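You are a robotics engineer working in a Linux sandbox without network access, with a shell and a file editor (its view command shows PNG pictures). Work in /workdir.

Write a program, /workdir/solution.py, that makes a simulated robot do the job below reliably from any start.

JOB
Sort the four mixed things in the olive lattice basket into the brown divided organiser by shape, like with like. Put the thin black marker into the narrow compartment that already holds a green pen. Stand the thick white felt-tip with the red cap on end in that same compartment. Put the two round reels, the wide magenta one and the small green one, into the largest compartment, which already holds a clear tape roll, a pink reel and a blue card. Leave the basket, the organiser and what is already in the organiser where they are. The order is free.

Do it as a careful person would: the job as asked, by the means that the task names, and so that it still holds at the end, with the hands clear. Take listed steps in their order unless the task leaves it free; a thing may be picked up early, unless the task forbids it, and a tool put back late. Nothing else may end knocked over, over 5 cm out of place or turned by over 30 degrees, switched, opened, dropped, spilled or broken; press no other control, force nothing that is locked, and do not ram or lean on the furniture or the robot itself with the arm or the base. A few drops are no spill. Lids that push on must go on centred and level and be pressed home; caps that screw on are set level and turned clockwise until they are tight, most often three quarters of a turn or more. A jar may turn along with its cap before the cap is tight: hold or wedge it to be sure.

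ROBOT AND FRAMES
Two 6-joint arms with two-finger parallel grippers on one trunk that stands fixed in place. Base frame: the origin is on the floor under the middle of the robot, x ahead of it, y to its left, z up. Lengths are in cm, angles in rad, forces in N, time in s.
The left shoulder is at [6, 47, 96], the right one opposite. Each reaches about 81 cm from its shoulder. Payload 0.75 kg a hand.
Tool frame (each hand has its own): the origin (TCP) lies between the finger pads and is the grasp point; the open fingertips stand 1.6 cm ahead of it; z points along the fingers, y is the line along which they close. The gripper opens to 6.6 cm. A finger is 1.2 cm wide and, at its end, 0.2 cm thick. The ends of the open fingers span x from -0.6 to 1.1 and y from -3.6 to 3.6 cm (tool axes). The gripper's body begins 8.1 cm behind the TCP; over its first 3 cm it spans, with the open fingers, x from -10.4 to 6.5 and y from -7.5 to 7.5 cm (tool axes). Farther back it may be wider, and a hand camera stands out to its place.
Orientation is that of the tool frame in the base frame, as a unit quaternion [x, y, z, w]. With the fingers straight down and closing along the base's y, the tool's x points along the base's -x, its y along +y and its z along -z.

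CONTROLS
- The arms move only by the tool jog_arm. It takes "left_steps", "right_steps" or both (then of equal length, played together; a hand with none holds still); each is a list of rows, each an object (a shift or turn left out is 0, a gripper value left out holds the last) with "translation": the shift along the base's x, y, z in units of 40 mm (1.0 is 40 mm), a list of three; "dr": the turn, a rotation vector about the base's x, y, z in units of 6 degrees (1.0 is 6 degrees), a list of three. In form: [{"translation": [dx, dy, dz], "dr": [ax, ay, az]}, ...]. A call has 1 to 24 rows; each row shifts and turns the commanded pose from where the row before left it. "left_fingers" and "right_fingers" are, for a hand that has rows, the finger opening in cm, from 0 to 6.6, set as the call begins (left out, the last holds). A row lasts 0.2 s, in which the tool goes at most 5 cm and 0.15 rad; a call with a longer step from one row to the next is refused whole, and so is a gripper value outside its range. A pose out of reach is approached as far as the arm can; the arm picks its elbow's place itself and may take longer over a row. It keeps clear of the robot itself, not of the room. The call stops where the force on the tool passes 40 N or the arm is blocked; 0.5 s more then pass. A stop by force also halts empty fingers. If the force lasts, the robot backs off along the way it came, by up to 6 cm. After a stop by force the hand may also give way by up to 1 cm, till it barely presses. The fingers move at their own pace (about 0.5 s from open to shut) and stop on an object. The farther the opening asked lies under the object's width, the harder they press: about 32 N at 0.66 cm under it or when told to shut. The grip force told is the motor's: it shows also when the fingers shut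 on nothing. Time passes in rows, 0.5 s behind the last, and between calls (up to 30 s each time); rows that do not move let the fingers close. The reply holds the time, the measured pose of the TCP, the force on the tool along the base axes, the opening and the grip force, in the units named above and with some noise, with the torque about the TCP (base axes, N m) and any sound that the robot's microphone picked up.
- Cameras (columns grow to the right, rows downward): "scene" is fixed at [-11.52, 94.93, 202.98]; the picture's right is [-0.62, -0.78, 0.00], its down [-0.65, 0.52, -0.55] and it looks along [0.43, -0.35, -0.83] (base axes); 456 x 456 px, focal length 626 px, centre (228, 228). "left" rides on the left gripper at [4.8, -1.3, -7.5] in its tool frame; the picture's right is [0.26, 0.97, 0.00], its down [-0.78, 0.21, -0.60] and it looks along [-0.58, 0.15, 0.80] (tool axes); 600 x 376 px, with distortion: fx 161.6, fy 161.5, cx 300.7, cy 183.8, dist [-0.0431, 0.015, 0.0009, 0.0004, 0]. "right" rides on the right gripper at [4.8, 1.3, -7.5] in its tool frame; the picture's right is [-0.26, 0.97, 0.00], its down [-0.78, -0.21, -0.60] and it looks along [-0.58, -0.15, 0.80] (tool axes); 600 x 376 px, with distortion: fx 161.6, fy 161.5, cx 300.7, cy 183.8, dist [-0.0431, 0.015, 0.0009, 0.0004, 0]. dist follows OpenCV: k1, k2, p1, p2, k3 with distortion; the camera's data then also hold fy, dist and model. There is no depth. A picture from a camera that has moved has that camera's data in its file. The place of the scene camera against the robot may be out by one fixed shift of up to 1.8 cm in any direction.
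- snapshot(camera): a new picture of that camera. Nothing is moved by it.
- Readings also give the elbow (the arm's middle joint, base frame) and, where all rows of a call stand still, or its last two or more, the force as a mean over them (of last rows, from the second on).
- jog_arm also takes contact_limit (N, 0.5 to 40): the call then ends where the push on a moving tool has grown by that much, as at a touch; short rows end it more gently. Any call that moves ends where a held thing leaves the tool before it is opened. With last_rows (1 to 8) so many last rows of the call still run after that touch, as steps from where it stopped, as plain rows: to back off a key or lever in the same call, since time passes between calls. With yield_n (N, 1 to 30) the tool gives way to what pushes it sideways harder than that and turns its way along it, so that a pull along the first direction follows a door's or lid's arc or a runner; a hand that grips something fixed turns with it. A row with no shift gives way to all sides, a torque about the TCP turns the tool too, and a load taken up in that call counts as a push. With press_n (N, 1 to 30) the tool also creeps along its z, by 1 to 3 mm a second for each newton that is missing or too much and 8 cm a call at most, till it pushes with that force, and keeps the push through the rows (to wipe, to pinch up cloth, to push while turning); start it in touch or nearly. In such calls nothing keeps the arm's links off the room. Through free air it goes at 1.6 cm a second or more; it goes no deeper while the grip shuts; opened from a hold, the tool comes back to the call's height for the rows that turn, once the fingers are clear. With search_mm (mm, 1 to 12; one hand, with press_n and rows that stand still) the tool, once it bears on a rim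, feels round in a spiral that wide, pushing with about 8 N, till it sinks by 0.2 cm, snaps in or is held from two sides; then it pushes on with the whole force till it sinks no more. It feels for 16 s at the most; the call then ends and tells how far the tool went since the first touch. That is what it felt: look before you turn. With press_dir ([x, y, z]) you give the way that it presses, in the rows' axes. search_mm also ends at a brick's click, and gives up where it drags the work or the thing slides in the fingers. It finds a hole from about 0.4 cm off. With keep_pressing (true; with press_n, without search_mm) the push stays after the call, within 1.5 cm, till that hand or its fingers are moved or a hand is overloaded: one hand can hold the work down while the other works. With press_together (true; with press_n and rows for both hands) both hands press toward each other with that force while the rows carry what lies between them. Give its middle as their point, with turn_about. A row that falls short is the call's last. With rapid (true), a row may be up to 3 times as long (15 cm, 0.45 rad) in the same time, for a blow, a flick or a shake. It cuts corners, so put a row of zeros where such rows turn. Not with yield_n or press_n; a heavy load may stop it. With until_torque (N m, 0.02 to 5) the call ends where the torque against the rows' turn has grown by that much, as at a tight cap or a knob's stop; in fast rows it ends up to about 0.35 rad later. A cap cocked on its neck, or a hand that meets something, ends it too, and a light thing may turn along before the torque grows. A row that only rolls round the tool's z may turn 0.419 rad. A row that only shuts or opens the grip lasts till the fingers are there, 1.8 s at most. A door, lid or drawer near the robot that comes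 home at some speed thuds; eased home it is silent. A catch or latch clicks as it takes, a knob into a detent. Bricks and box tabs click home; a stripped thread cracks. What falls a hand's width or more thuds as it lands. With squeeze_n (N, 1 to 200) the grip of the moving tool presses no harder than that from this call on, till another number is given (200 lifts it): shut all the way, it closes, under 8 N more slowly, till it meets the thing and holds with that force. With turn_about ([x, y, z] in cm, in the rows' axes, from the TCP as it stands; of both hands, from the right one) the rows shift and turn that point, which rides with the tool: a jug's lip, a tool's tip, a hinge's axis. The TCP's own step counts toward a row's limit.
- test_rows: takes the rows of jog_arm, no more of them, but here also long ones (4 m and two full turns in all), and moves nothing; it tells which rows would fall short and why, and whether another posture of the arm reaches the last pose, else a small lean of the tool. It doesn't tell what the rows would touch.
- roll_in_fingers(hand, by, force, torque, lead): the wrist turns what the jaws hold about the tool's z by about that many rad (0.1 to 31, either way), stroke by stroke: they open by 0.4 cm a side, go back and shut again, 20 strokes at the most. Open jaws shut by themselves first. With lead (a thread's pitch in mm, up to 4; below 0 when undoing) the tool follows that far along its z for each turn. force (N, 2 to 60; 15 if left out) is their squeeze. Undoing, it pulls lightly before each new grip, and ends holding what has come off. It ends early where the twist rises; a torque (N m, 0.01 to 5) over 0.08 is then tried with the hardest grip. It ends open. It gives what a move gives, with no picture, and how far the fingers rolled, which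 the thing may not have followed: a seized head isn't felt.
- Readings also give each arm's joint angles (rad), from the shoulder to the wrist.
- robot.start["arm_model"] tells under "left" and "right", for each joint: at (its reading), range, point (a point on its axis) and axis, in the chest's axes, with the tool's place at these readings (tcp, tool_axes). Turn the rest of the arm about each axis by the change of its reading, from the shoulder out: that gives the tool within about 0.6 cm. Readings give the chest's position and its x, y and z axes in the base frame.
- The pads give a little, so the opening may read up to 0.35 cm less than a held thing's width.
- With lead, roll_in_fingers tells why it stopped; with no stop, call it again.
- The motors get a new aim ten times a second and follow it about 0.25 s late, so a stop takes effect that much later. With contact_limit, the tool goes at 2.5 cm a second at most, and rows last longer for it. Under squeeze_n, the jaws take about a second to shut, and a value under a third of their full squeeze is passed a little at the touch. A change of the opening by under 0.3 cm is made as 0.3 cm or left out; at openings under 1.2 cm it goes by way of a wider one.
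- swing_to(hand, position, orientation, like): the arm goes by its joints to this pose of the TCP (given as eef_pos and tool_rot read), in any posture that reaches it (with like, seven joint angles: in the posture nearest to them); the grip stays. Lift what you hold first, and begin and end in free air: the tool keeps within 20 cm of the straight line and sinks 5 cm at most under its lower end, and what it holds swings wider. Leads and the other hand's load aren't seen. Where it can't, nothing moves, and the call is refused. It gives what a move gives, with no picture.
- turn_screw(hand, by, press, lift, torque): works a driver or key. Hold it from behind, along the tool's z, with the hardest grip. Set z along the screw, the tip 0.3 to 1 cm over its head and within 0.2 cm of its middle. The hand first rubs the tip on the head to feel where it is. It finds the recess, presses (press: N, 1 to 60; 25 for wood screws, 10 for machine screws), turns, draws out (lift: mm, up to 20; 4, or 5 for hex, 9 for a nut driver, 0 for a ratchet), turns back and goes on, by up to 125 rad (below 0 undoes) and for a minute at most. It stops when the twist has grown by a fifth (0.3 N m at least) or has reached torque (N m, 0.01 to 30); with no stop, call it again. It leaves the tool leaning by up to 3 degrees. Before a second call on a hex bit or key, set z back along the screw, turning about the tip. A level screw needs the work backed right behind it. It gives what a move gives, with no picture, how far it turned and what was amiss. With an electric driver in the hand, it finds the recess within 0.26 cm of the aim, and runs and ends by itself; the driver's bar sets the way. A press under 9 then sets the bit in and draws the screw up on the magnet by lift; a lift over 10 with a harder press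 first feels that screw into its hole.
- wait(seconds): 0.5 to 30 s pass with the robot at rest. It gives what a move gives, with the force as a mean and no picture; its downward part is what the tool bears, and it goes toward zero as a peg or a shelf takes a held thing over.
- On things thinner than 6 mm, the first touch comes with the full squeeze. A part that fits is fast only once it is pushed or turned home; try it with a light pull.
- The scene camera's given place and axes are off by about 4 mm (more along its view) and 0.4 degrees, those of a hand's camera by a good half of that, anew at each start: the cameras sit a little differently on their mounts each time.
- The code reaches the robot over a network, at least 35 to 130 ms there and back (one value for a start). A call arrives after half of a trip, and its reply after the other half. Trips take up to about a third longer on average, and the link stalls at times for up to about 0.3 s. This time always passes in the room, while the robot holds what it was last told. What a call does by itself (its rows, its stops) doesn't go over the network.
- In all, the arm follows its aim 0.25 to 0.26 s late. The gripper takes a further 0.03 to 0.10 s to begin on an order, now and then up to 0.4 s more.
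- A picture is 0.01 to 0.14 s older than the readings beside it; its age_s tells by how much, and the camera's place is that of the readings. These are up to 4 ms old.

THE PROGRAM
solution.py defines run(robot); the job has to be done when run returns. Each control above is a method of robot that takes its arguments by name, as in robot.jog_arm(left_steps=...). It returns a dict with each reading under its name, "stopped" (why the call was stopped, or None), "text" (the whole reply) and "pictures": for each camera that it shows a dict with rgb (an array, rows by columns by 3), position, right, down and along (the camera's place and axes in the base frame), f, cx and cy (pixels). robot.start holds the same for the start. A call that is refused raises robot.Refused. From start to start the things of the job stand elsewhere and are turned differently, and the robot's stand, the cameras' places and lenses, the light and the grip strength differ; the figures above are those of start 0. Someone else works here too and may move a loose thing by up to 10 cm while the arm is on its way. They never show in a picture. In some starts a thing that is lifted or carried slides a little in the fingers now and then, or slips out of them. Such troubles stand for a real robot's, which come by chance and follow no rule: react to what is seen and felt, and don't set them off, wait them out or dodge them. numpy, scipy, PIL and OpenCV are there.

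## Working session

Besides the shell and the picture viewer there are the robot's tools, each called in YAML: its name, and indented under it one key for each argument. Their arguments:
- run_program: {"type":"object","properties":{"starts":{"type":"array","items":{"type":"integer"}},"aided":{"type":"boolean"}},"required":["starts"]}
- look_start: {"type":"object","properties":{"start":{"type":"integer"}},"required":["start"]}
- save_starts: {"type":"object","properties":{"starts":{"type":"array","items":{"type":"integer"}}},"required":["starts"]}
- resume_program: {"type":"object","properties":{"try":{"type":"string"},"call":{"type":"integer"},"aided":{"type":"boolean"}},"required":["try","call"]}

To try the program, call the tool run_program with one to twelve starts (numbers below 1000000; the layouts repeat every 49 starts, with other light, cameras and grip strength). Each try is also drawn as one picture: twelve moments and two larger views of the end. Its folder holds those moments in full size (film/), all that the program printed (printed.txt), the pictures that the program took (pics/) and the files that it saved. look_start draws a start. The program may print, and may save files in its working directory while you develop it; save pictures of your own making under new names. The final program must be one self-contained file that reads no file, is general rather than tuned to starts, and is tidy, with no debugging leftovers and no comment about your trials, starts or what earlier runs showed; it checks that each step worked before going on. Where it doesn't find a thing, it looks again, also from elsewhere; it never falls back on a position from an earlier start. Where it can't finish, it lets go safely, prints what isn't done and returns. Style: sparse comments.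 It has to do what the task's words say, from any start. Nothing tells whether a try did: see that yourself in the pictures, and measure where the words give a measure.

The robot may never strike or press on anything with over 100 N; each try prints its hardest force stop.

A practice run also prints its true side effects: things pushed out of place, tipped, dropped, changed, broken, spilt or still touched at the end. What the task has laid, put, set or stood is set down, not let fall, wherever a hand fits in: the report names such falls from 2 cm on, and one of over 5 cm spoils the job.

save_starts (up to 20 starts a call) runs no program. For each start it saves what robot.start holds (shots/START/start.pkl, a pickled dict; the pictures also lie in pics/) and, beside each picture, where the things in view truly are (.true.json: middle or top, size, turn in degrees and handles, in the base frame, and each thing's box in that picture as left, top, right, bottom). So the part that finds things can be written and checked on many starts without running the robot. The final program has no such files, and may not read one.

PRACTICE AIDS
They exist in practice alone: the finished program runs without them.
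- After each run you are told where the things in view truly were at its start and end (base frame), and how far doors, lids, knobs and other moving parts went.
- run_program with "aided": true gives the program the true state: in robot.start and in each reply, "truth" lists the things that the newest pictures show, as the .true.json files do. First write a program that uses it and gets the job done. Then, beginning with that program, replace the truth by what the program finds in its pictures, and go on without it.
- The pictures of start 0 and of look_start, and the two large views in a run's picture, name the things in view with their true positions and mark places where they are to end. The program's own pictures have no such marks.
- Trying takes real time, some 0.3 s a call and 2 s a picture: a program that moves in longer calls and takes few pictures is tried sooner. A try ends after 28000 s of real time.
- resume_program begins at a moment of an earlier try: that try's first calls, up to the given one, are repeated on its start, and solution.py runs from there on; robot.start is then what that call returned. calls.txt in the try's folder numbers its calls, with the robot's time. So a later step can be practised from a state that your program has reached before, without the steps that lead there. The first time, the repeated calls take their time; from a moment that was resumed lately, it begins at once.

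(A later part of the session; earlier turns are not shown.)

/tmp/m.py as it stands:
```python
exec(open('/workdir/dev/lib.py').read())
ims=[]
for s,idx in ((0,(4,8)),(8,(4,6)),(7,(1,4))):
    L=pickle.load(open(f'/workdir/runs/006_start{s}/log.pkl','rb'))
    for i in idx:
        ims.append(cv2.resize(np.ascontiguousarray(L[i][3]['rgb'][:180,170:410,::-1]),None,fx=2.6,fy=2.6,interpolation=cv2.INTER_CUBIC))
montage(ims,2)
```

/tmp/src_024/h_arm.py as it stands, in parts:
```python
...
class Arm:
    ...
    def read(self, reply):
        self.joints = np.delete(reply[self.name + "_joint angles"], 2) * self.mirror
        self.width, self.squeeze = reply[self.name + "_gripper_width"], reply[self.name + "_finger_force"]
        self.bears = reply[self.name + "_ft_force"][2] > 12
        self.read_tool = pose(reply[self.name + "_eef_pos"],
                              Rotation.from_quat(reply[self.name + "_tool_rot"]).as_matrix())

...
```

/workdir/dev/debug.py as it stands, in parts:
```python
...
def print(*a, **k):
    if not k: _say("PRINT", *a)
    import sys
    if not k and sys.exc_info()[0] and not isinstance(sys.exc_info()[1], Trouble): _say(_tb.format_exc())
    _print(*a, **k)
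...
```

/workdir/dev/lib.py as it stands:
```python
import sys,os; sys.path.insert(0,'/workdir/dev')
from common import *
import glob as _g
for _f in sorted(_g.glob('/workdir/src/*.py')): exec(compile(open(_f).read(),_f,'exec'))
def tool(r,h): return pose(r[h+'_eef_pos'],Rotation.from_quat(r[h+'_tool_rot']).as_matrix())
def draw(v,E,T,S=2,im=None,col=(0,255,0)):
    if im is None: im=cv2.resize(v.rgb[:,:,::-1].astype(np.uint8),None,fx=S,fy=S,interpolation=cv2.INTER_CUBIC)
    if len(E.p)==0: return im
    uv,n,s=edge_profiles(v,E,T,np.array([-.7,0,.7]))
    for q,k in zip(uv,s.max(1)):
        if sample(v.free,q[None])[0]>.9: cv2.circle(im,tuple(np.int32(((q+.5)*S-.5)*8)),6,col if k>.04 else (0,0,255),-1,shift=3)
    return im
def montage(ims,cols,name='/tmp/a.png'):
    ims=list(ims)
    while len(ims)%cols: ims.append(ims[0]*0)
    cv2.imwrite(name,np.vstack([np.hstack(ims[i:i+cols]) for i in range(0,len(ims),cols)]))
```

View /workdir/runs/026_start175/film.png

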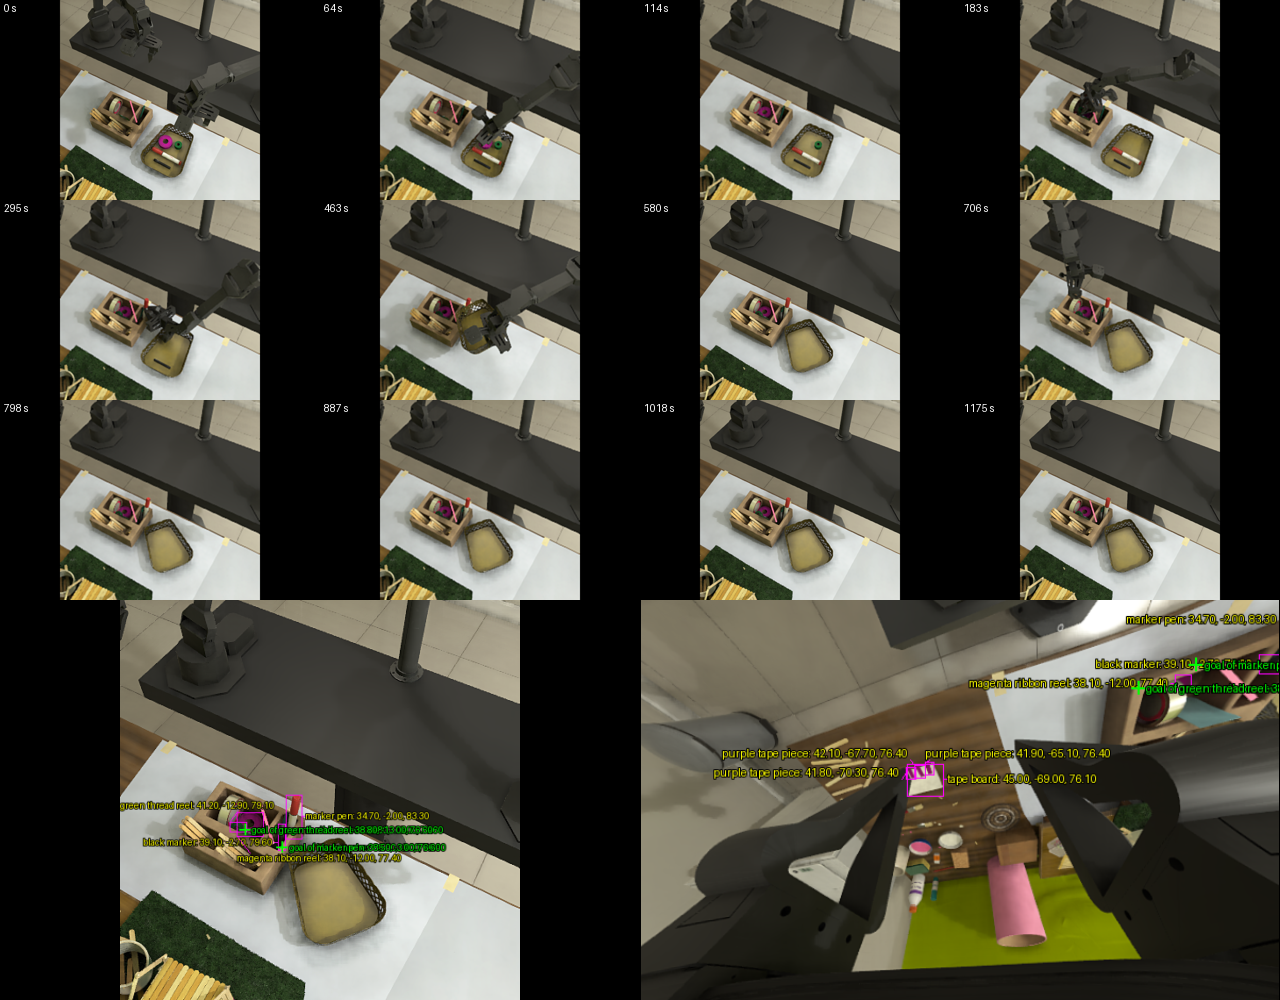

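```bash
cd /workdir && awk '$1>=290 && $1<=490' runs/026_start175/debug.txt | cut -c1-250
```

```text
  294 c169    reach z 84.9 left [ 0.1  -0.01  0.02] rot 0.4 n 4 lag [-1  6  6 11  0 -9] F 17 q3 1.68
  295 c170    reach z 84.4 left [ 0.01  0.03 -0.08] rot 0.8 n 1 lag [  4   6 -11  19   0 -18] F 5 q3 1.68
  295 c170 STATE let_go
  296 c171    fingers 2.71 -> 2.75
  296 c171 LET GO [-10.36  -3.32   8.31] 
  299 c172    reach z 85.8 left [-0.04 -0.   -0.23] rot 0.5 n 1 lag [ -1  47  -9  11  -2 -10] F 19 q3 1.78
  299 c172 DESCEND True
  299 c172 STATE check
  313 c176 TRAVEL right [37.98 -7.78 95.  ] z [ 0.  0. -1.] q [0.85 0.56 1.12 0.06 1.49 0.03] left [ 0.15 -0.06  0.01]
  313 c177 VIEW 34 right [37.86 -7.68 95.  ]
  313 c177    track organiser True [0.95] [ 38.35 -12.77  76.  ]  off [ 2.18 -0.42  0.63 -3.65 -1.31 -1.92] 0.1s
  313 c177    find_settled magenta reel True [0.9, 0.9, 'exp'] [ 37.74 -11.79  77.41] err [-0.36  0.21  0.01] tilt 0.1/0 off [ 2.18 -0.41  0.63 -3.65 -1.32 -1.92] 0.3s
  313 c177    find_settled green reel True [0.97, 0.99, 'exp'] [ 40.79 -12.68  79.21] err [-0.41  0.22  0.11] tilt 0.1/19 off [ 2.18 -0.41  0.62 -3.65 -1.32 -1.92] 0.2s
  313 c177    find_settled white felt-tip True [0.75, 0.7, 0.19, 0.4, 0.23, 'new'] [34.44 -1.64 83.58] err [-0.26  0.26  0.28] tilt 76.9/89 off [ 2.18 -0.41  0.62 -3.65 -1.32 -1.93] 0.7s
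  313 c177 CHECK [('magenta', (array([-1.05, -0.63,  0.8 ]), 'yaw', 43.0, 'tilt', 0)), ('green', (array([0.07, 2.4 , 2.5 ]), 'yaw', -73.0, 'tilt', 19)), ('red', (array([-11.36,  -3.32,   6.7 ]), 'yaw', -107.0, 'tilt', 89))]
  313 c177 STATE sort_one
  326 c180 TRAVEL left [48.72 16.23 95.  ] z [ 0.08 -0.06 -1.  ] q [-0.64  0.56  1.13 -0.    1.31 -0.  ] left [0.19 0.35 0.07]
  328 c181    fingers 6.60 -> 6.56
  328 c182 VIEW 35 left [48.65 15.8  94.9 ]
  328 c182    track basket True [1.0] [44.37 15.28 76.03]  off [ 0.83 -0.11  0.29 -0.74  2.48  0.29] 0.1s
  328 c182    track black marker True [1.0] [50.37 15.29 76.82] err [-0.63  0.29  0.02] tilt 0.0/0 off [ 0.8  -0.12  0.32 -0.79  2.47  0.44] 0.1s
  328 c182 GRIP black marker 1.5 left [50.36 18.2  78.2 ] z [ 0.   -0.37 -0.93] 2.3600000000000003 0.7s
  332 c183 TRAVEL left [33.78 -4.34 95.  ] z [ 0.23 -0.42 -0.88] q [-1.09  0.51  1.29  0.02  0.81 -0.01] left [-0.04 -0.06  0.14]
  332 c184 VIEW 36 left [33.85 -4.24 94.86]
  332 c184    track organiser True [0.87, 0.87] [ 38.34 -12.77  76.  ]  off [ 0.81 -0.15  0.48 -0.92  2.3   0.26] 0.3s
  337 c185 TRAVEL left [50.36 18.2  85.2 ] z [ 0.   -0.37 -0.93] q [-0.46  0.62  1.41 -0.4   0.94  1.32] left [-0.03 -0.37 -0.  ]
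  339 c186    fingers 2.36 -> 2.35
  339 c186    reach z 85.2 left [-0.12 -0.35 -0.06] rot 0.3 n 0 lag [-3  6  5 10 -1 -6] F 16 q3 1.40
  339 c187 VIEW 37 left [50.55 18.59 85.23]
  339 c187    track black marker True [1.0] [50.36 15.23 76.82] err [-0.64  0.23  0.02] tilt 0.0/0 off [ 0.82 -0.3   0.42 -1.25  2.4   0.31] 0.1s
  339 c187    track basket True [0.77, None] [44.43 15.25 76.04]  off [ 0.78 -0.24  0.45 -1.11  2.15  0.4 ] 0.1s
  341 c188    reach z 81.2 left [-0.12 -0.01  0.08] rot 0.4 n 1 lag [ 1  5 -6 10  4 -4] F 7 q3 1.43
  341 c189 VIEW 38 left [50.54 18.26 81.07]
  341 c189    track black marker True [0.99] [50.43 15.25 76.82] err [-0.57  0.25  0.02] tilt 0.0/0 off [ 0.82 -0.33  0.46 -1.23  2.    0.43] 0.1s
  345 c192    reach z 79.6 left [0.1  0.08 0.02] rot 0.3 n 3 lag [-5  5 11  5 -3 -1] F 21 q3 1.43
  349 c195    reach z 78.2 left [-0.09  0.02 -0.  ] rot 0.2 n 3 lag [  3   0  -5  -2 -12   1] F 8 q3 1.43
  351 c196    fingers 0.00 -> 0.95
  353 c197    reach z 85.2 left [ 0.56 -0.19  1.31] rot 1.9 n 1 lag [ 0 45 15  5 -6  1] F 10 q3 1.40
  353 c198    MOVED olive lattice basket [-1.4  0.   0. ]
  353 c198 VIEW 39 left [49.96 18.39 83.85]
  353 c198    held True 1.00 ['1.00/0.15', '1.00/0.18'] was [-2.16  0.    2.36] [ 0.93  0.   -0.37] now [-2.31 -0.01  2.33] [ 0.92  0.   -0.38] w 0.95 err [-0.52  0.2   0.1 ] tilt 1.4/1
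  353 c198 TAKEN black marker
  353 c198 STATE stow
  353 c198 PLAN cost 1.0 tilt 56 z [ 0.73 -0.4  -0.56] [[-10.2, 0.9, 9.9], [-10.2, 0.9, 7.6], [-10.2, 0.9, 5.8], [-11.0, 0.8, 0.9]]
  360 c200 TRAVEL left [38.15 15.57 94.77] z [-0.34 -0.76 -0.56] q [-0.41  0.39  1.72 -1.    1.27 -1.03] left [-0.08 -0.07 -0.17]
  360 c201 VIEW 40 left [38.28 15.6  94.98]
  360 c201    held True 1.00 ['1.00/0.06', '1.00/0.31'] was [-2.31 -0.01  2.33] [ 0.92  0.   -0.38] now [-2.32 -0.07  2.36] [ 0.92  0.01 -0.39] w 0.95 err [-0.49  0.03  0.04] tilt 77.8/78
  363 c202 TRAVEL left [38.15 -2.43 92.77] z [-0.34 -0.76 -0.56] q [-0.73  0.73  1.22 -1.06  1.1  -1.35] left [-0.16  0.1   0.12]
  363 c203 VIEW 41 left [38.38 -2.58 92.7 ]
  363 c203    held True 1.00  was [-2.32 -0.07  2.36] [ 0.92  0.01 -0.39] now [-2.32 -0.07  2.36] [ 0.92  0.01 -0.39] w 0.95 err [-0.33  0.02  0.16] tilt 78.7/78
  363 c203    track organiser True [0.99] [ 38.34 -12.77  76.  ]  off [ 0.84 -0.34  0.42 -0.64  2.75  0.19] 0.1s
  367 c206    reach z 92.8 left [-0.02  0.   -0.02] rot 1.5 n 3 lag [  2  13  -3  15   4 -15] F 23 q3 1.20
  372 c210    reach z 90.5 left [ 0.01  0.04 -0.12] rot 0.3 n 4 lag [  1  11  -2  15   2 -13] F 23 q3 1.25
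  372 c211 VIEW 42 left [38.11 -2.47 90.69]
  372 c211    held True 0.92  was [-2.32 -0.07  2.36] [ 0.92  0.01 -0.39] now [-2.32 -0.07  2.36] [ 0.92  0.01 -0.39] w 0.95 err [-0.47  0.14  0.05] tilt 78.0/78
  372 c211    track organiser True [0.99] [ 38.34 -12.77  76.  ]  off [ 0.85 -0.36  0.43 -0.62  2.85  0.2 ] 0.1s
  374 c213    reach z 90.5 left [-0.08 -0.05  0.09] rot 0.2 n 2 lag [  0  13 -14   9   9  -2] F 8 q3 1.26
  379 c217    reach z 89.6 left [ 0.02 -0.05 -0.01] rot 0.6 n 4 lag [-1 15 -2 11  8 -9] F 22 q3 1.29
  380 c218    reach z 88.7 left [ 0.11 -0.06  0.08] rot 0.1 n 1 lag [-2  6  5  9  0 -8] F 19 q3 1.28
  380 c219 VIEW 43 left [38.01 -2.29 88.7 ]
  380 c219    held True 0.74  was [-2.32 -0.07  2.36] [ 0.92  0.01 -0.39] now [-2.32 -0.07  2.36] [ 0.92  0.01 -0.39] w 0.95 err [-0.56  0.31  0.06] tilt 78.2/78
  380 c219    track organiser True [0.94] [ 38.33 -12.78  76.  ]  off [ 0.89 -0.29  0.35 -0.69  2.87  0.19] 0.1s
  380 c219    reach z 88.7 left [-0.04 -0.07  0.06] rot 0.1 n 0 lag [ 0  7  2 12  1 -8] F 19 q3 1.28
  384 c222    reach z 87.8 left [-0.06  0.01 -0.12] rot 0.8 n 3 lag [  0  11 -14  14   2  -8] F 6 q3 1.30
  388 c225    reach z 86.9 left [-0.05  0.    0.04] rot 0.5 n 3 lag [-1 10  3  8  2 -6] F 22 q3 1.27
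  388 c226 VIEW 44 left [38.43 -2.19 86.92]
  388 c226    held True 0.44  was [-2.32 -0.07  2.36] [ 0.92  0.01 -0.39] now [-2.32 -0.07  2.36] [ 0.92  0.01 -0.39] w 0.95 err [-0.54  0.21 -0.01] tilt 78.2/78
  388 c226    track organiser True [0.9] [ 38.32 -12.78  76.  ]  off [ 0.91 -0.29  0.34 -0.73  2.87  0.17] 0.1s
  390 c228    reach z 86.9 left [-0.08  0.01  0.02] rot 0.2 n 2 lag [-2 11  2 10  8 -5] F 22 q3 1.27
  392 c230    reach z 86.0 left [-0.08  0.01  0.02] rot 1.2 n 2 lag [  3  13 -16  17   8 -10] F 6 q3 1.29
  394 c231    reach z 85.1 left [-0.07  0.09  0.02] rot 0.4 n 1 lag [-1 10  2 10  1 -6] F 22 q3 1.28
  396 c233    reach z 84.2 left [-0.04  0.03 -0.11] rot 0.4 n 2 lag [-2 10  0 13  1 -8] F 22 q3 1.31
  397 c234    reach z 83.8 left [-0.07 -0.06  0.05] rot 0.3 n 1 lag [  3  12 -10  13   6  -7] F 10 q3 1.32
  397 c234 STATE let_go
  399 c235    fingers 1.80 -> 1.73
  399 c235 LET GO [-9.83 -0.33  7.13] 
  401 c236    reach z 86.3 left [0.01 0.06 0.27] rot 0.4 n 1 lag [ -2  56 -17   9   6  -8] F 24 q3 1.37
  401 c236 DESCEND True
  401 c236 STATE check
  415 c240 TRAVEL right [37.93 -7.79 95.  ] z [ 0.  0. -1.] q [0.85 0.55 1.12 0.06 1.48 0.04] left [ 0.1  -0.09 -0.32]
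  415 c241    MOVED green pen [ 0.2 -0.3 -0.1]
  415 c241 VIEW 45 right [37.83 -7.61 95.32]
  415 c241    track organiser True [0.95] [ 38.31 -12.76  76.  ]  off [ 2.16 -0.42  0.68 -3.67 -1.26 -2.03] 0.2s
  415 c241    find_settled magenta reel True [0.89, 0.84, 'exp'] [ 37.71 -11.79  77.41] err [-0.39  0.21  0.01] tilt 0.1/0 off [ 2.15 -0.42  0.69 -3.7  -1.27 -2.04] 0.3s
  415 c241    find_settled green reel True [0.99, 0.99, 'exp'] [ 40.76 -12.68  79.21] err [-0.44  0.22  0.11] tilt 0.1/19 off [ 2.16 -0.44  0.73 -3.71 -1.28 -2.02] 0.3s
  415 c241    find_settled white felt-tip True [0.77, 0.77, 0.26, 0.43, 0.21, 'exp'] [34.38 -1.68 83.61] err [-0.32  0.22  0.31] tilt 77.0/89 off [ 2.16 -0.45  0.75 -3.71 -1.3  -1.98] 0.7s
  415 c241    find_thing black marker True ['c0.23/0.21', 0.98, 0.87, 'new'] [52.91 12.67 76.83] err [13.81 15.37 -2.77] tilt 0.0/64 off [ 2.16 -0.45  0.75 -3.71 -1.3  -1.98] 0.1s
  430 c245 TRAVEL left [49.71 15.01 95.  ] z [ 0.16 -0.12 -0.98] q [-0.65  0.54  1.17  0.01  1.18 -0.61] left [0.2  0.16 0.02]
  431 c246    fingers 6.60 -> 6.60
  431 c247 VIEW 46 left [49.45 14.76 94.89]
  431 c247    track basket True [0.95] [43.47 15.44 76.04]  off [ 0.92 -0.21  0.18 -0.31  2.31  0.29] 0.1s
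  431 c247    track black marker True [0.93] [53.01 12.72 76.83] err [13.91 15.42 -2.77] tilt 0.0/64 off [ 0.94 -0.24  0.3  -0.54  2.78  0.33] 0.1s
  431 c247 CHECK [('magenta', (array([-1.05, -0.63,  0.8 ]), 'yaw', 43.0, 'tilt', 0)), ('green', (array([0.07, 2.4 , 2.5 ]), 'yaw', -73.0, 'tilt', 19)), ('red', (array([-11.36,  -3.32,   6.7 ]), 'yaw', -107.0, 'tilt', 89))]
  431 c247 STATE sort_one
  434 c248 TRAVEL left [49.8  15.06 95.  ] z [ 0.16 -0.12 -0.98] q [-0.64  0.54  1.16  0.01  1.18 -0.01] left [-0.39 -0.12 -0.16]
  434 c249 VIEW 47 left [50.18 15.2  95.14]
  434 c249    track basket True [0.96] [43.05 15.58 76.04]  off [ 0.91 -0.21  0.36 -0.43  2.69  0.6 ] 0.1s
  434 c249    track black marker None [None] [53.   12.73 76.83] err [13.9  15.43 -2.77] tilt 0.0/64 off [ 0.91 -0.21  0.36 -0.43  2.69  0.6 ] 0.0s
  434 c249 GRIP black marker 2.7 left [52.87 15.64 78.2 ] z [ 0.02 -0.37 -0.93] 2.3600000000000003 0.7s
  438 c250 TRAVEL left [33.76 -4.32 95.  ] z [ 0.23 -0.42 -0.88] q [-1.09  0.5   1.31  0.01  0.8  -0.01] left [ 0.06 -0.31  0.3 ]
  438 c251 VIEW 48 left [33.7  -3.97 94.67]
  438 c251    track organiser True [0.87, 0.87] [ 38.33 -12.77  76.  ]  off [ 0.84 -0.14  0.4  -0.72  2.38  0.16] 0.4s
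  443 c252 TRAVEL left [52.87 15.64 85.2 ] z [ 0.02 -0.37 -0.93] q [-0.49  0.72  1.22 -0.38  0.99  1.22] left [-0.07  0.02  0.04]
  445 c253    fingers 2.36 -> 2.31
  445 c253    reach z 85.2 left [-0.11  0.06 -0.02] rot 0.4 n 0 lag [-3  9  4  9 -1 -6] F 18 q3 1.21
  445 c254 VIEW 49 left [53.04 15.67 85.2 ]
  445 c254    track black marker True [1.0] [53.04 12.71 76.83] err [13.94 15.41 -2.77] tilt 0.0/64 off [ 0.76 -0.17  0.42 -0.96  2.61  0.15] 0.1s
  445 c254    track basket True [0.87, None] [42.99 15.47 76.04]  off [ 0.75 -0.16  0.4  -0.72  2.59  0.44] 0.1s
  447 c255    reach z 81.2 left [0.04 0.1  0.16] rot 0.6 n 1 lag [-3  7 -9  8  3 -3] F 8 q3 1.24
  447 c256 VIEW 50 left [52.97 15.66 80.99]
  447 c256    track black marker True [0.77, None] [53.07 12.75 76.83] err [13.97 15.45 -2.77] tilt 0.0/64 off [ 0.75 -0.18  0.38 -0.72  2.56  0.45] 0.2s
  450 c258    reach z 79.6 left [0.01 0.01 0.1 ] rot 0.3 n 2 lag [ -1   8 -12   3   8  -2] F 4 q3 1.24
  453 c261    reach z 78.2 left [ 0.    0.02 -0.07] rot 0.5 n 3 lag [ 0  6  9 10 -3 -2] F 24 q3 1.24
  455 c262    fingers 0.00 -> 0.71
  457 c263 reach TROUBLE the black marker slipped out
  457 c263 take TROUBLE the black marker slipped out
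  457 c263 PRINT Note: the black marker slipped out.
  460 c264    reach z 89.8 left [ 0.3  -0.02  1.63] rot 1.9 n 2 lag [-2 58  5  5  2  0] F 11 q3 1.13
  460 c264 STATE sort_one
  463 c265 TRAVEL left [49.36 17.54 95.  ] z [ 0.16 -0.11 -0.98] q [-0.61  0.47  1.28  0.01  1.15 -0.01] left [ 0.21 -0.05 -0.09]
  465 c266 SOUND ['heard: thud']
  465 c266    fingers 6.60 -> 6.60
  465 c267    MOVED olive lattice basket [ 0.1 -2.1  0. ]
  465 c267 VIEW 51 left [49.06 17.71 95.15]
  465 c267    track basket False [0.35, 0.43] [42.99 15.47 76.04]  off [ 0.75 -0.18  0.38 -0.72  2.56  0.45] 0.2s
  465 c267    find_container basket True [0.75, 0.41, 0.68, 0.35, 'new'] [42.   15.89 76.  ]  off [ 0.75 -0.24  0.34 -0.78  2.54  0.44] 1.3s
  469 c268 TRAVEL left [42.   15.89 95.  ] z [ 0. -0. -1.] q [-0.72  0.44  1.31  0.01  1.34 -0.01] left [-0.14  0.08 -0.3 ]
  469 c269    MOVED pink ribbon [-0.1 -0.2  0. ]
  469 c269 VIEW 52 left [42.16 15.86 95.29]
  469 c269    track basket False [0.48, 0.58] [42.   15.89 76.  ]  off [ 0.75 -0.24  0.34 -0.78  2.54  0.44] 0.2s
  469 c269    find_container basket True [0.98, 0.54, 0.56, 0.59, 'new'] [42.88 12.98 76.  ]  off [ 0.77 -0.13  0.41 -1.02  2.59  0.48] 1.2s
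  472 c270 TRAVEL left [49.36 17.54 95.  ] z [ 0.16 -0.11 -0.98] q [-0.61  0.47  1.28  0.02  1.15 -0.01] left [ 0.24 -0.07  0.25]
  472 c271 VIEW 53 left [49.13 17.64 94.74]
  472 c271    find_thing black marker False ['c', 'c'] None  off [ 0.77 -0.13  0.41 -1.02  2.59  0.48] 0.1s
  474 c272 TRAVEL left [42.99 15.47 95.  ] z [ 0. -0. -1.] q [-0.72  0.48  1.25  0.02  1.37 -0.01] left [-0.    0.01 -0.08]
  474 c273 VIEW 54 left [43.03 15.5  95.07]
  474 c273    track basket True [0.97] [42.87 12.97 76.  ]  off [ 0.75 -0.1   0.43 -1.18  2.55  0.5 ] 0.1s
  474 c273    find_thing black marker False ['c0.39/0.29/0.28/0.26', None, None, None, None, 'c0.40/0.36', None, None] None  off [ 0.75 -0.1   0.43 -1.18  2.55  0.5 ] 0.8s
  486 c275 TRAVEL right [ 38.34 -12.74  95.  ] z [ 0.  0. -1.] q [0.78 0.43 1.34 0.06 1.4  0.03] left [0.02 0.18 0.1 ]
  486 c276    MOVED narrow tape roll [-0.1 -0.2  0. ]
  486 c276 VIEW 55 right [ 38.33 -12.87  94.89]
  486 c276    track organiser True [0.96] [ 38.36 -12.74  76.  ]  off [ 2.18 -0.46  0.69 -3.5  -1.37 -1.84] 0.1s
  486 c276    find_thing black marker False ['c0.18', 0.1, 'c0.34', 0.1, 0.74, 0.1, 0.74] None  off [ 2.18 -0.46  0.69 -3.5  -1.37 -1.84] 0.4s
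```

```bash
cd /workdir && cat dev/m.py; python dev/m.py 026_start175 45 46 49 50
```

```text
import sys,cv2,numpy as np,glob
d=glob.glob('/workdir/runs/%s*'%sys.argv[1])[0]
ims=[cv2.imread('%s/v%03d.jpg'%(d,int(n))) for n in sys.argv[2:]]
ims=[cv2.resize(i,(752,752)) if i.shape[0]==i.shape[1] else i[:,224:976] for i in ims]
for i,n in zip(ims,sys.argv[2:]): cv2.putText(i,n,(5,25),0,.9,(255,255,255),2)
cols=2 if len(ims)<=4 else 3
while len(ims)%cols: ims.append(ims[0]*0)
im=np.vstack([np.hstack(ims[i:i+cols]) for i in range(0,len(ims),cols)])
if im.shape[1]>1600: im=cv2.resize(im,None,fx=1600/im.shape[1],fy=1600/im.shape[1],interpolation=cv2.INTER_AREA)
cv2.imwrite('/tmp/a.png',im)
```

View /tmp/a.png

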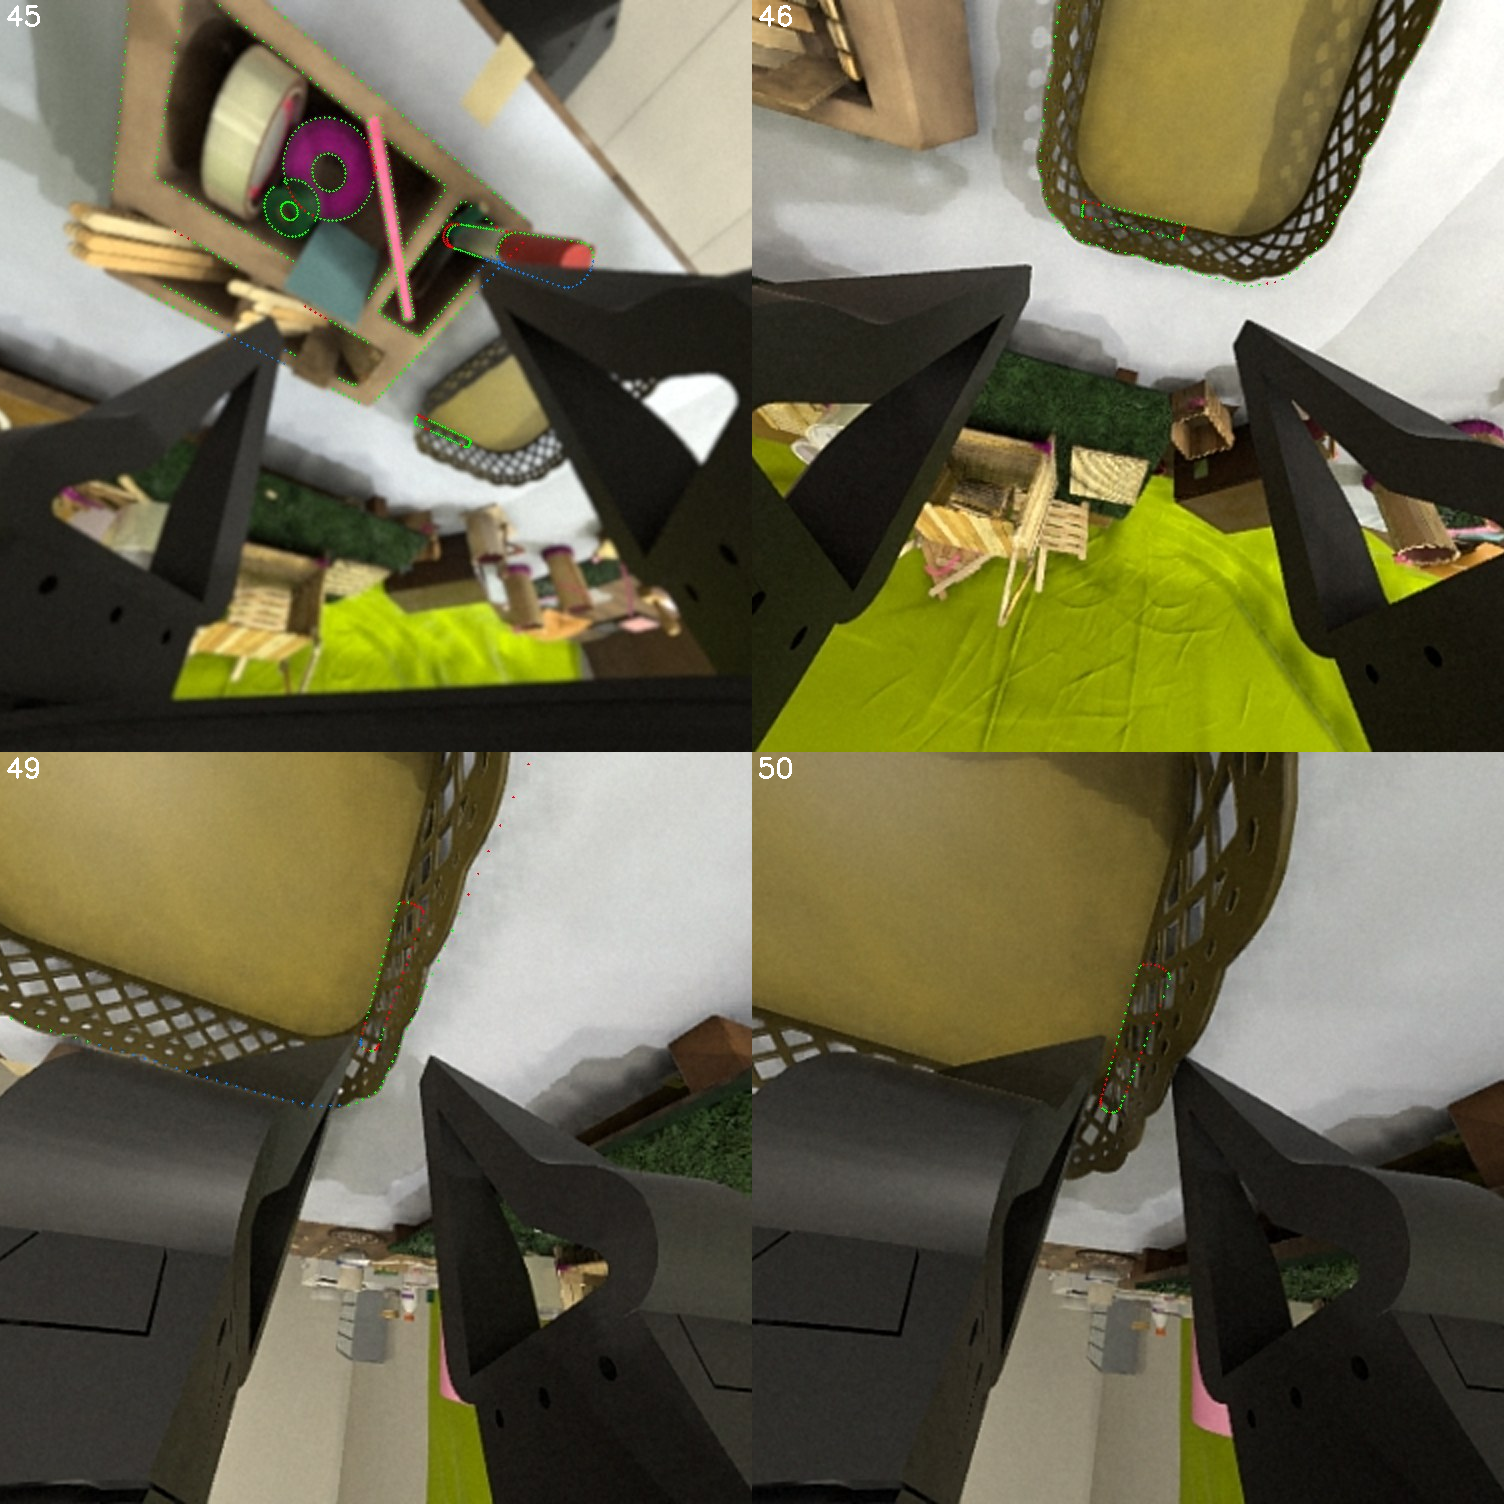

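```bash
cd /workdir && python - <<'E'
import glob,re,collections,numpy as np
W=collections.defaultdict(list)
C=[]
for f in sorted(glob.glob('runs/02[0-9]*/debug.txt')+glob.glob('runs/01[5-9]*/debug.txt')):
    L=open(f).read().split('\n'); w=None
    for l in L:
        m=re.search(r'fingers 0.00 -> ([\d.]+)',l)
        if m: w=float(m.group(1))
        m=re.search(r'TAKEN (.*)',l)
        if m: W[m.group(1)].append(w)
        m=re.search(r"find_thing black marker True \['c([\d./]*)'(.*?)\] \[.*err \[(.*?)\]",l)
        if m:
            e=np.linalg.norm([float(x) for x in m.group(3).split()])
            C.append((e>2,m.group(1),f[5:-10],m.group(2)[:50]))
for k,v in W.items(): print(k,len(v),np.percentile(v,[0,2,10,50,90,98,100]))
t=[float(c[1].split('/')[0]) for c in C if not c[0] and c[1]]
print(len(t),np.percentile(t,[0,2,10,50,90,100]))
for c in C:
    if c[0] or (c[1] and float(c[1].split('/')[0])<0.35): print(c)
E
cat dev/replay.py | head -60; ls runs/026_start175/pics | head -8
```

```text
magenta reel 81 [1.82  1.84  1.85  1.88  2.01  2.114 2.35 ]
green reel 91 [2.97 2.99 3.   3.04 3.1  3.1  3.1 ]
white felt-tip 79 [1.54 1.54 1.55 1.56 1.58 1.91 1.91]
black marker 94 [0.85   0.9386 0.94   0.96   0.97   0.99   0.99  ]
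95 [0.38   0.4388 0.484  0.56   0.64   0.83  ]
(np.True_, '0.26/0.24/0.21/0.19', '019_start74', ', 0.86, 0.28, 0.64, 0.4')
(np.True_, '0.38/0.30/0.24/0.23', '019_start74', ', 0.88, 0.6, 0.73, 0.67')
(np.True_, '0.25/0.24/0.18/0.18', '019_start74', ", 0.74, 0.67, 0.7, 0.61, 'c0.39/0.31/0.31/0.28', 0")
(np.True_, '0.35/0.17/0.13/0.11', '019_start74', ', 0.88, 0.45, 0.71, None')
(np.True_, '0.61/0.37/0.29/0.29', '019_start74', ", 0.56, 0.55, 0.82, 0.64, 'c0.55/0.52/0.47/0.41', ")
(np.True_, '0.24/0.22/0.21/0.21', '019_start74', ", 0.76, 0.75, 0.7, 0.56, 'c0.31/0.28/0.28/0.23', 0")
(np.True_, '0.47/0.44/0.42/0.38', '019_start77', ', None, None, 0.8, 0.9')
(np.True_, '0.58/0.45/0.42/0.41', '019_start82', ', 0.71, 0.91, 0.45, 0.72')
(np.True_, '0.48/0.47/0.42/0.37', '019_start82', ', 0.92, 0.72, 0.64, 0.65')
(np.True_, '0.57/0.44/0.40/0.39', '024_start180', ', 0.94, 0.79, None, 0.75')
(np.True_, '0.44/0.41/0.35/0.26', '024_start180', ', 0.78, 0.88, None, 0.63')
(np.True_, '0.45/0.41/0.40/0.33', '024_start180', ", 0.3, 0.8, None, 0.46, 'c0.44/0.38/0.37/0.36', 0.")
(np.True_, '0.42/0.39/0.36/0.34', '024_start180', ', 0.77, 0.81, 0.92, 0.51')
(np.True_, '0.55/0.48/0.43/0.42', '024_start180', ', 0.89, 0.69, 0.49, None')
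(np.True_, '0.58/0.51/0.44/0.42', '024_start180', ', 0.7, 0.87, 0.75, None')
(np.True_, '0.35/0.29/0.27/0.25', '024_start180', ", 'c0.44/0.43/0.37/0.29', 0.45, 0.7, 0.42, 0.46, '")
(np.True_, '0.23/0.21', '026_start175', ", 0.98, 0.87, 'new'")
# view_at(run, n): the job as of the last saved state, and view n of that run
exec(open('/workdir/dev/lib.py').read())
import glob,re,json,pickle,time
from PIL import Image
np.set_printoptions(precision=2,suppress=True,linewidth=170)
_O=Organiser();Organiser.__init__=lambda s:s.__dict__.update(_O.__dict__)
def picture(d,stem):
    p=json.load(open(f'{d}/pics/{stem}.json')); p['rgb']=np.array(Image.open(f'{d}/pics/{stem}.png').convert('RGB')); return p
class Fake:
    class Refused(Exception): pass
    def snapshot(s,camera): return {'pictures':{camera:s.pic}}
def view_at(run,n):
    d=glob.glob('/workdir/runs/'+run)[0]; L=open(d+'/debug.txt').read().split('\n')
    i=next(k for k,l in enumerate(L) if f' VIEW {n} ' in l); name=L[i].split()[4]
    c=[l.split()[1] for l in L[:i] if ' STATE ' in l]
    s=pickle.load(open(f'{d}/state_{c[-1]}.pkl','rb'))
    stems=sorted(os.path.basename(f)[:-4] for f in glob.glob(d+'/pics/*.png') if not os.path.basename(f).startswith('000'))
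    rb=Fake(); rb.start=dict(load(int(d.split('start')[-1])%49)); rb.start['pictures']=dict(rb.start['pictures'],scene=picture(d,'000_scene'))
    job=Job(rb); r=job.room
    for it,p in zip(r.items,s['poses']): it.pose=p
    r.belief.cov,r.scene.place,r.clutter,r.top=s['cov'],s['scene'],np.float64(s['clutter']),np.float64(s['top'])
    for a,x in zip(r.arms,s['arms']): a.__dict__.update(x); a.held=None; a.width=6.6; a.mount_fits=[0]*9
    job.placed={t for t in r.things if t.name in s['done']}
    rb.pic=picture(d,stems[n-1]); assert stems[n-1].endswith(name),(stems[n-1],name)
    owner=r.scene if name=='scene' else r.arms[name=='right']
    if name!='scene':
        owner.read_tool=View(rb.pic).given_place@inv(owner.given_mount); owner.joints=owner.solve(owner.read_tool)
    return job,r.view(owner),L[i:]
def job_at(run,c):
    d=glob.glob('/workdir/runs/'+run)[0]; s=pickle.load(open(f'{d}/state_c{c}.pkl','rb'))
    rb=Fake(); rb.start=dict(load(int(d.split('start')[-1])%49)); rb.start['pictures']=dict(rb.start['pictures'],scene=picture(d,'000_scene'))
    job=Job(rb); r=job.room
    for it,p in zip(r.items,s['poses']): it.pose=p
    r.belief.cov,r.scene.place,r.clutter,r.top=s['cov'],s['scene'],np.float64(s['clutter']),np.float64(s['top'])
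    for a,x in zip(r.arms,s['arms']):
        a.__dict__.update(x); a.held=next((t for t in r.things if t.name==x['held']),None)
    job.placed={t for t in r.things if t.name in s['done']}
    for l in open(d+'/forces.txt'):
        l=l.split()
        if int(l[0])<=c:
            a=r.arms[l[1]=='right']; a.joints=np.delete(np.array(l[2:9],float),2)*a.mirror
    return job
000_left.json
000_left.png
000_right.json
000_right.png
000_scene.json
000_scene.png
001_scene.json
001_scene.png
```

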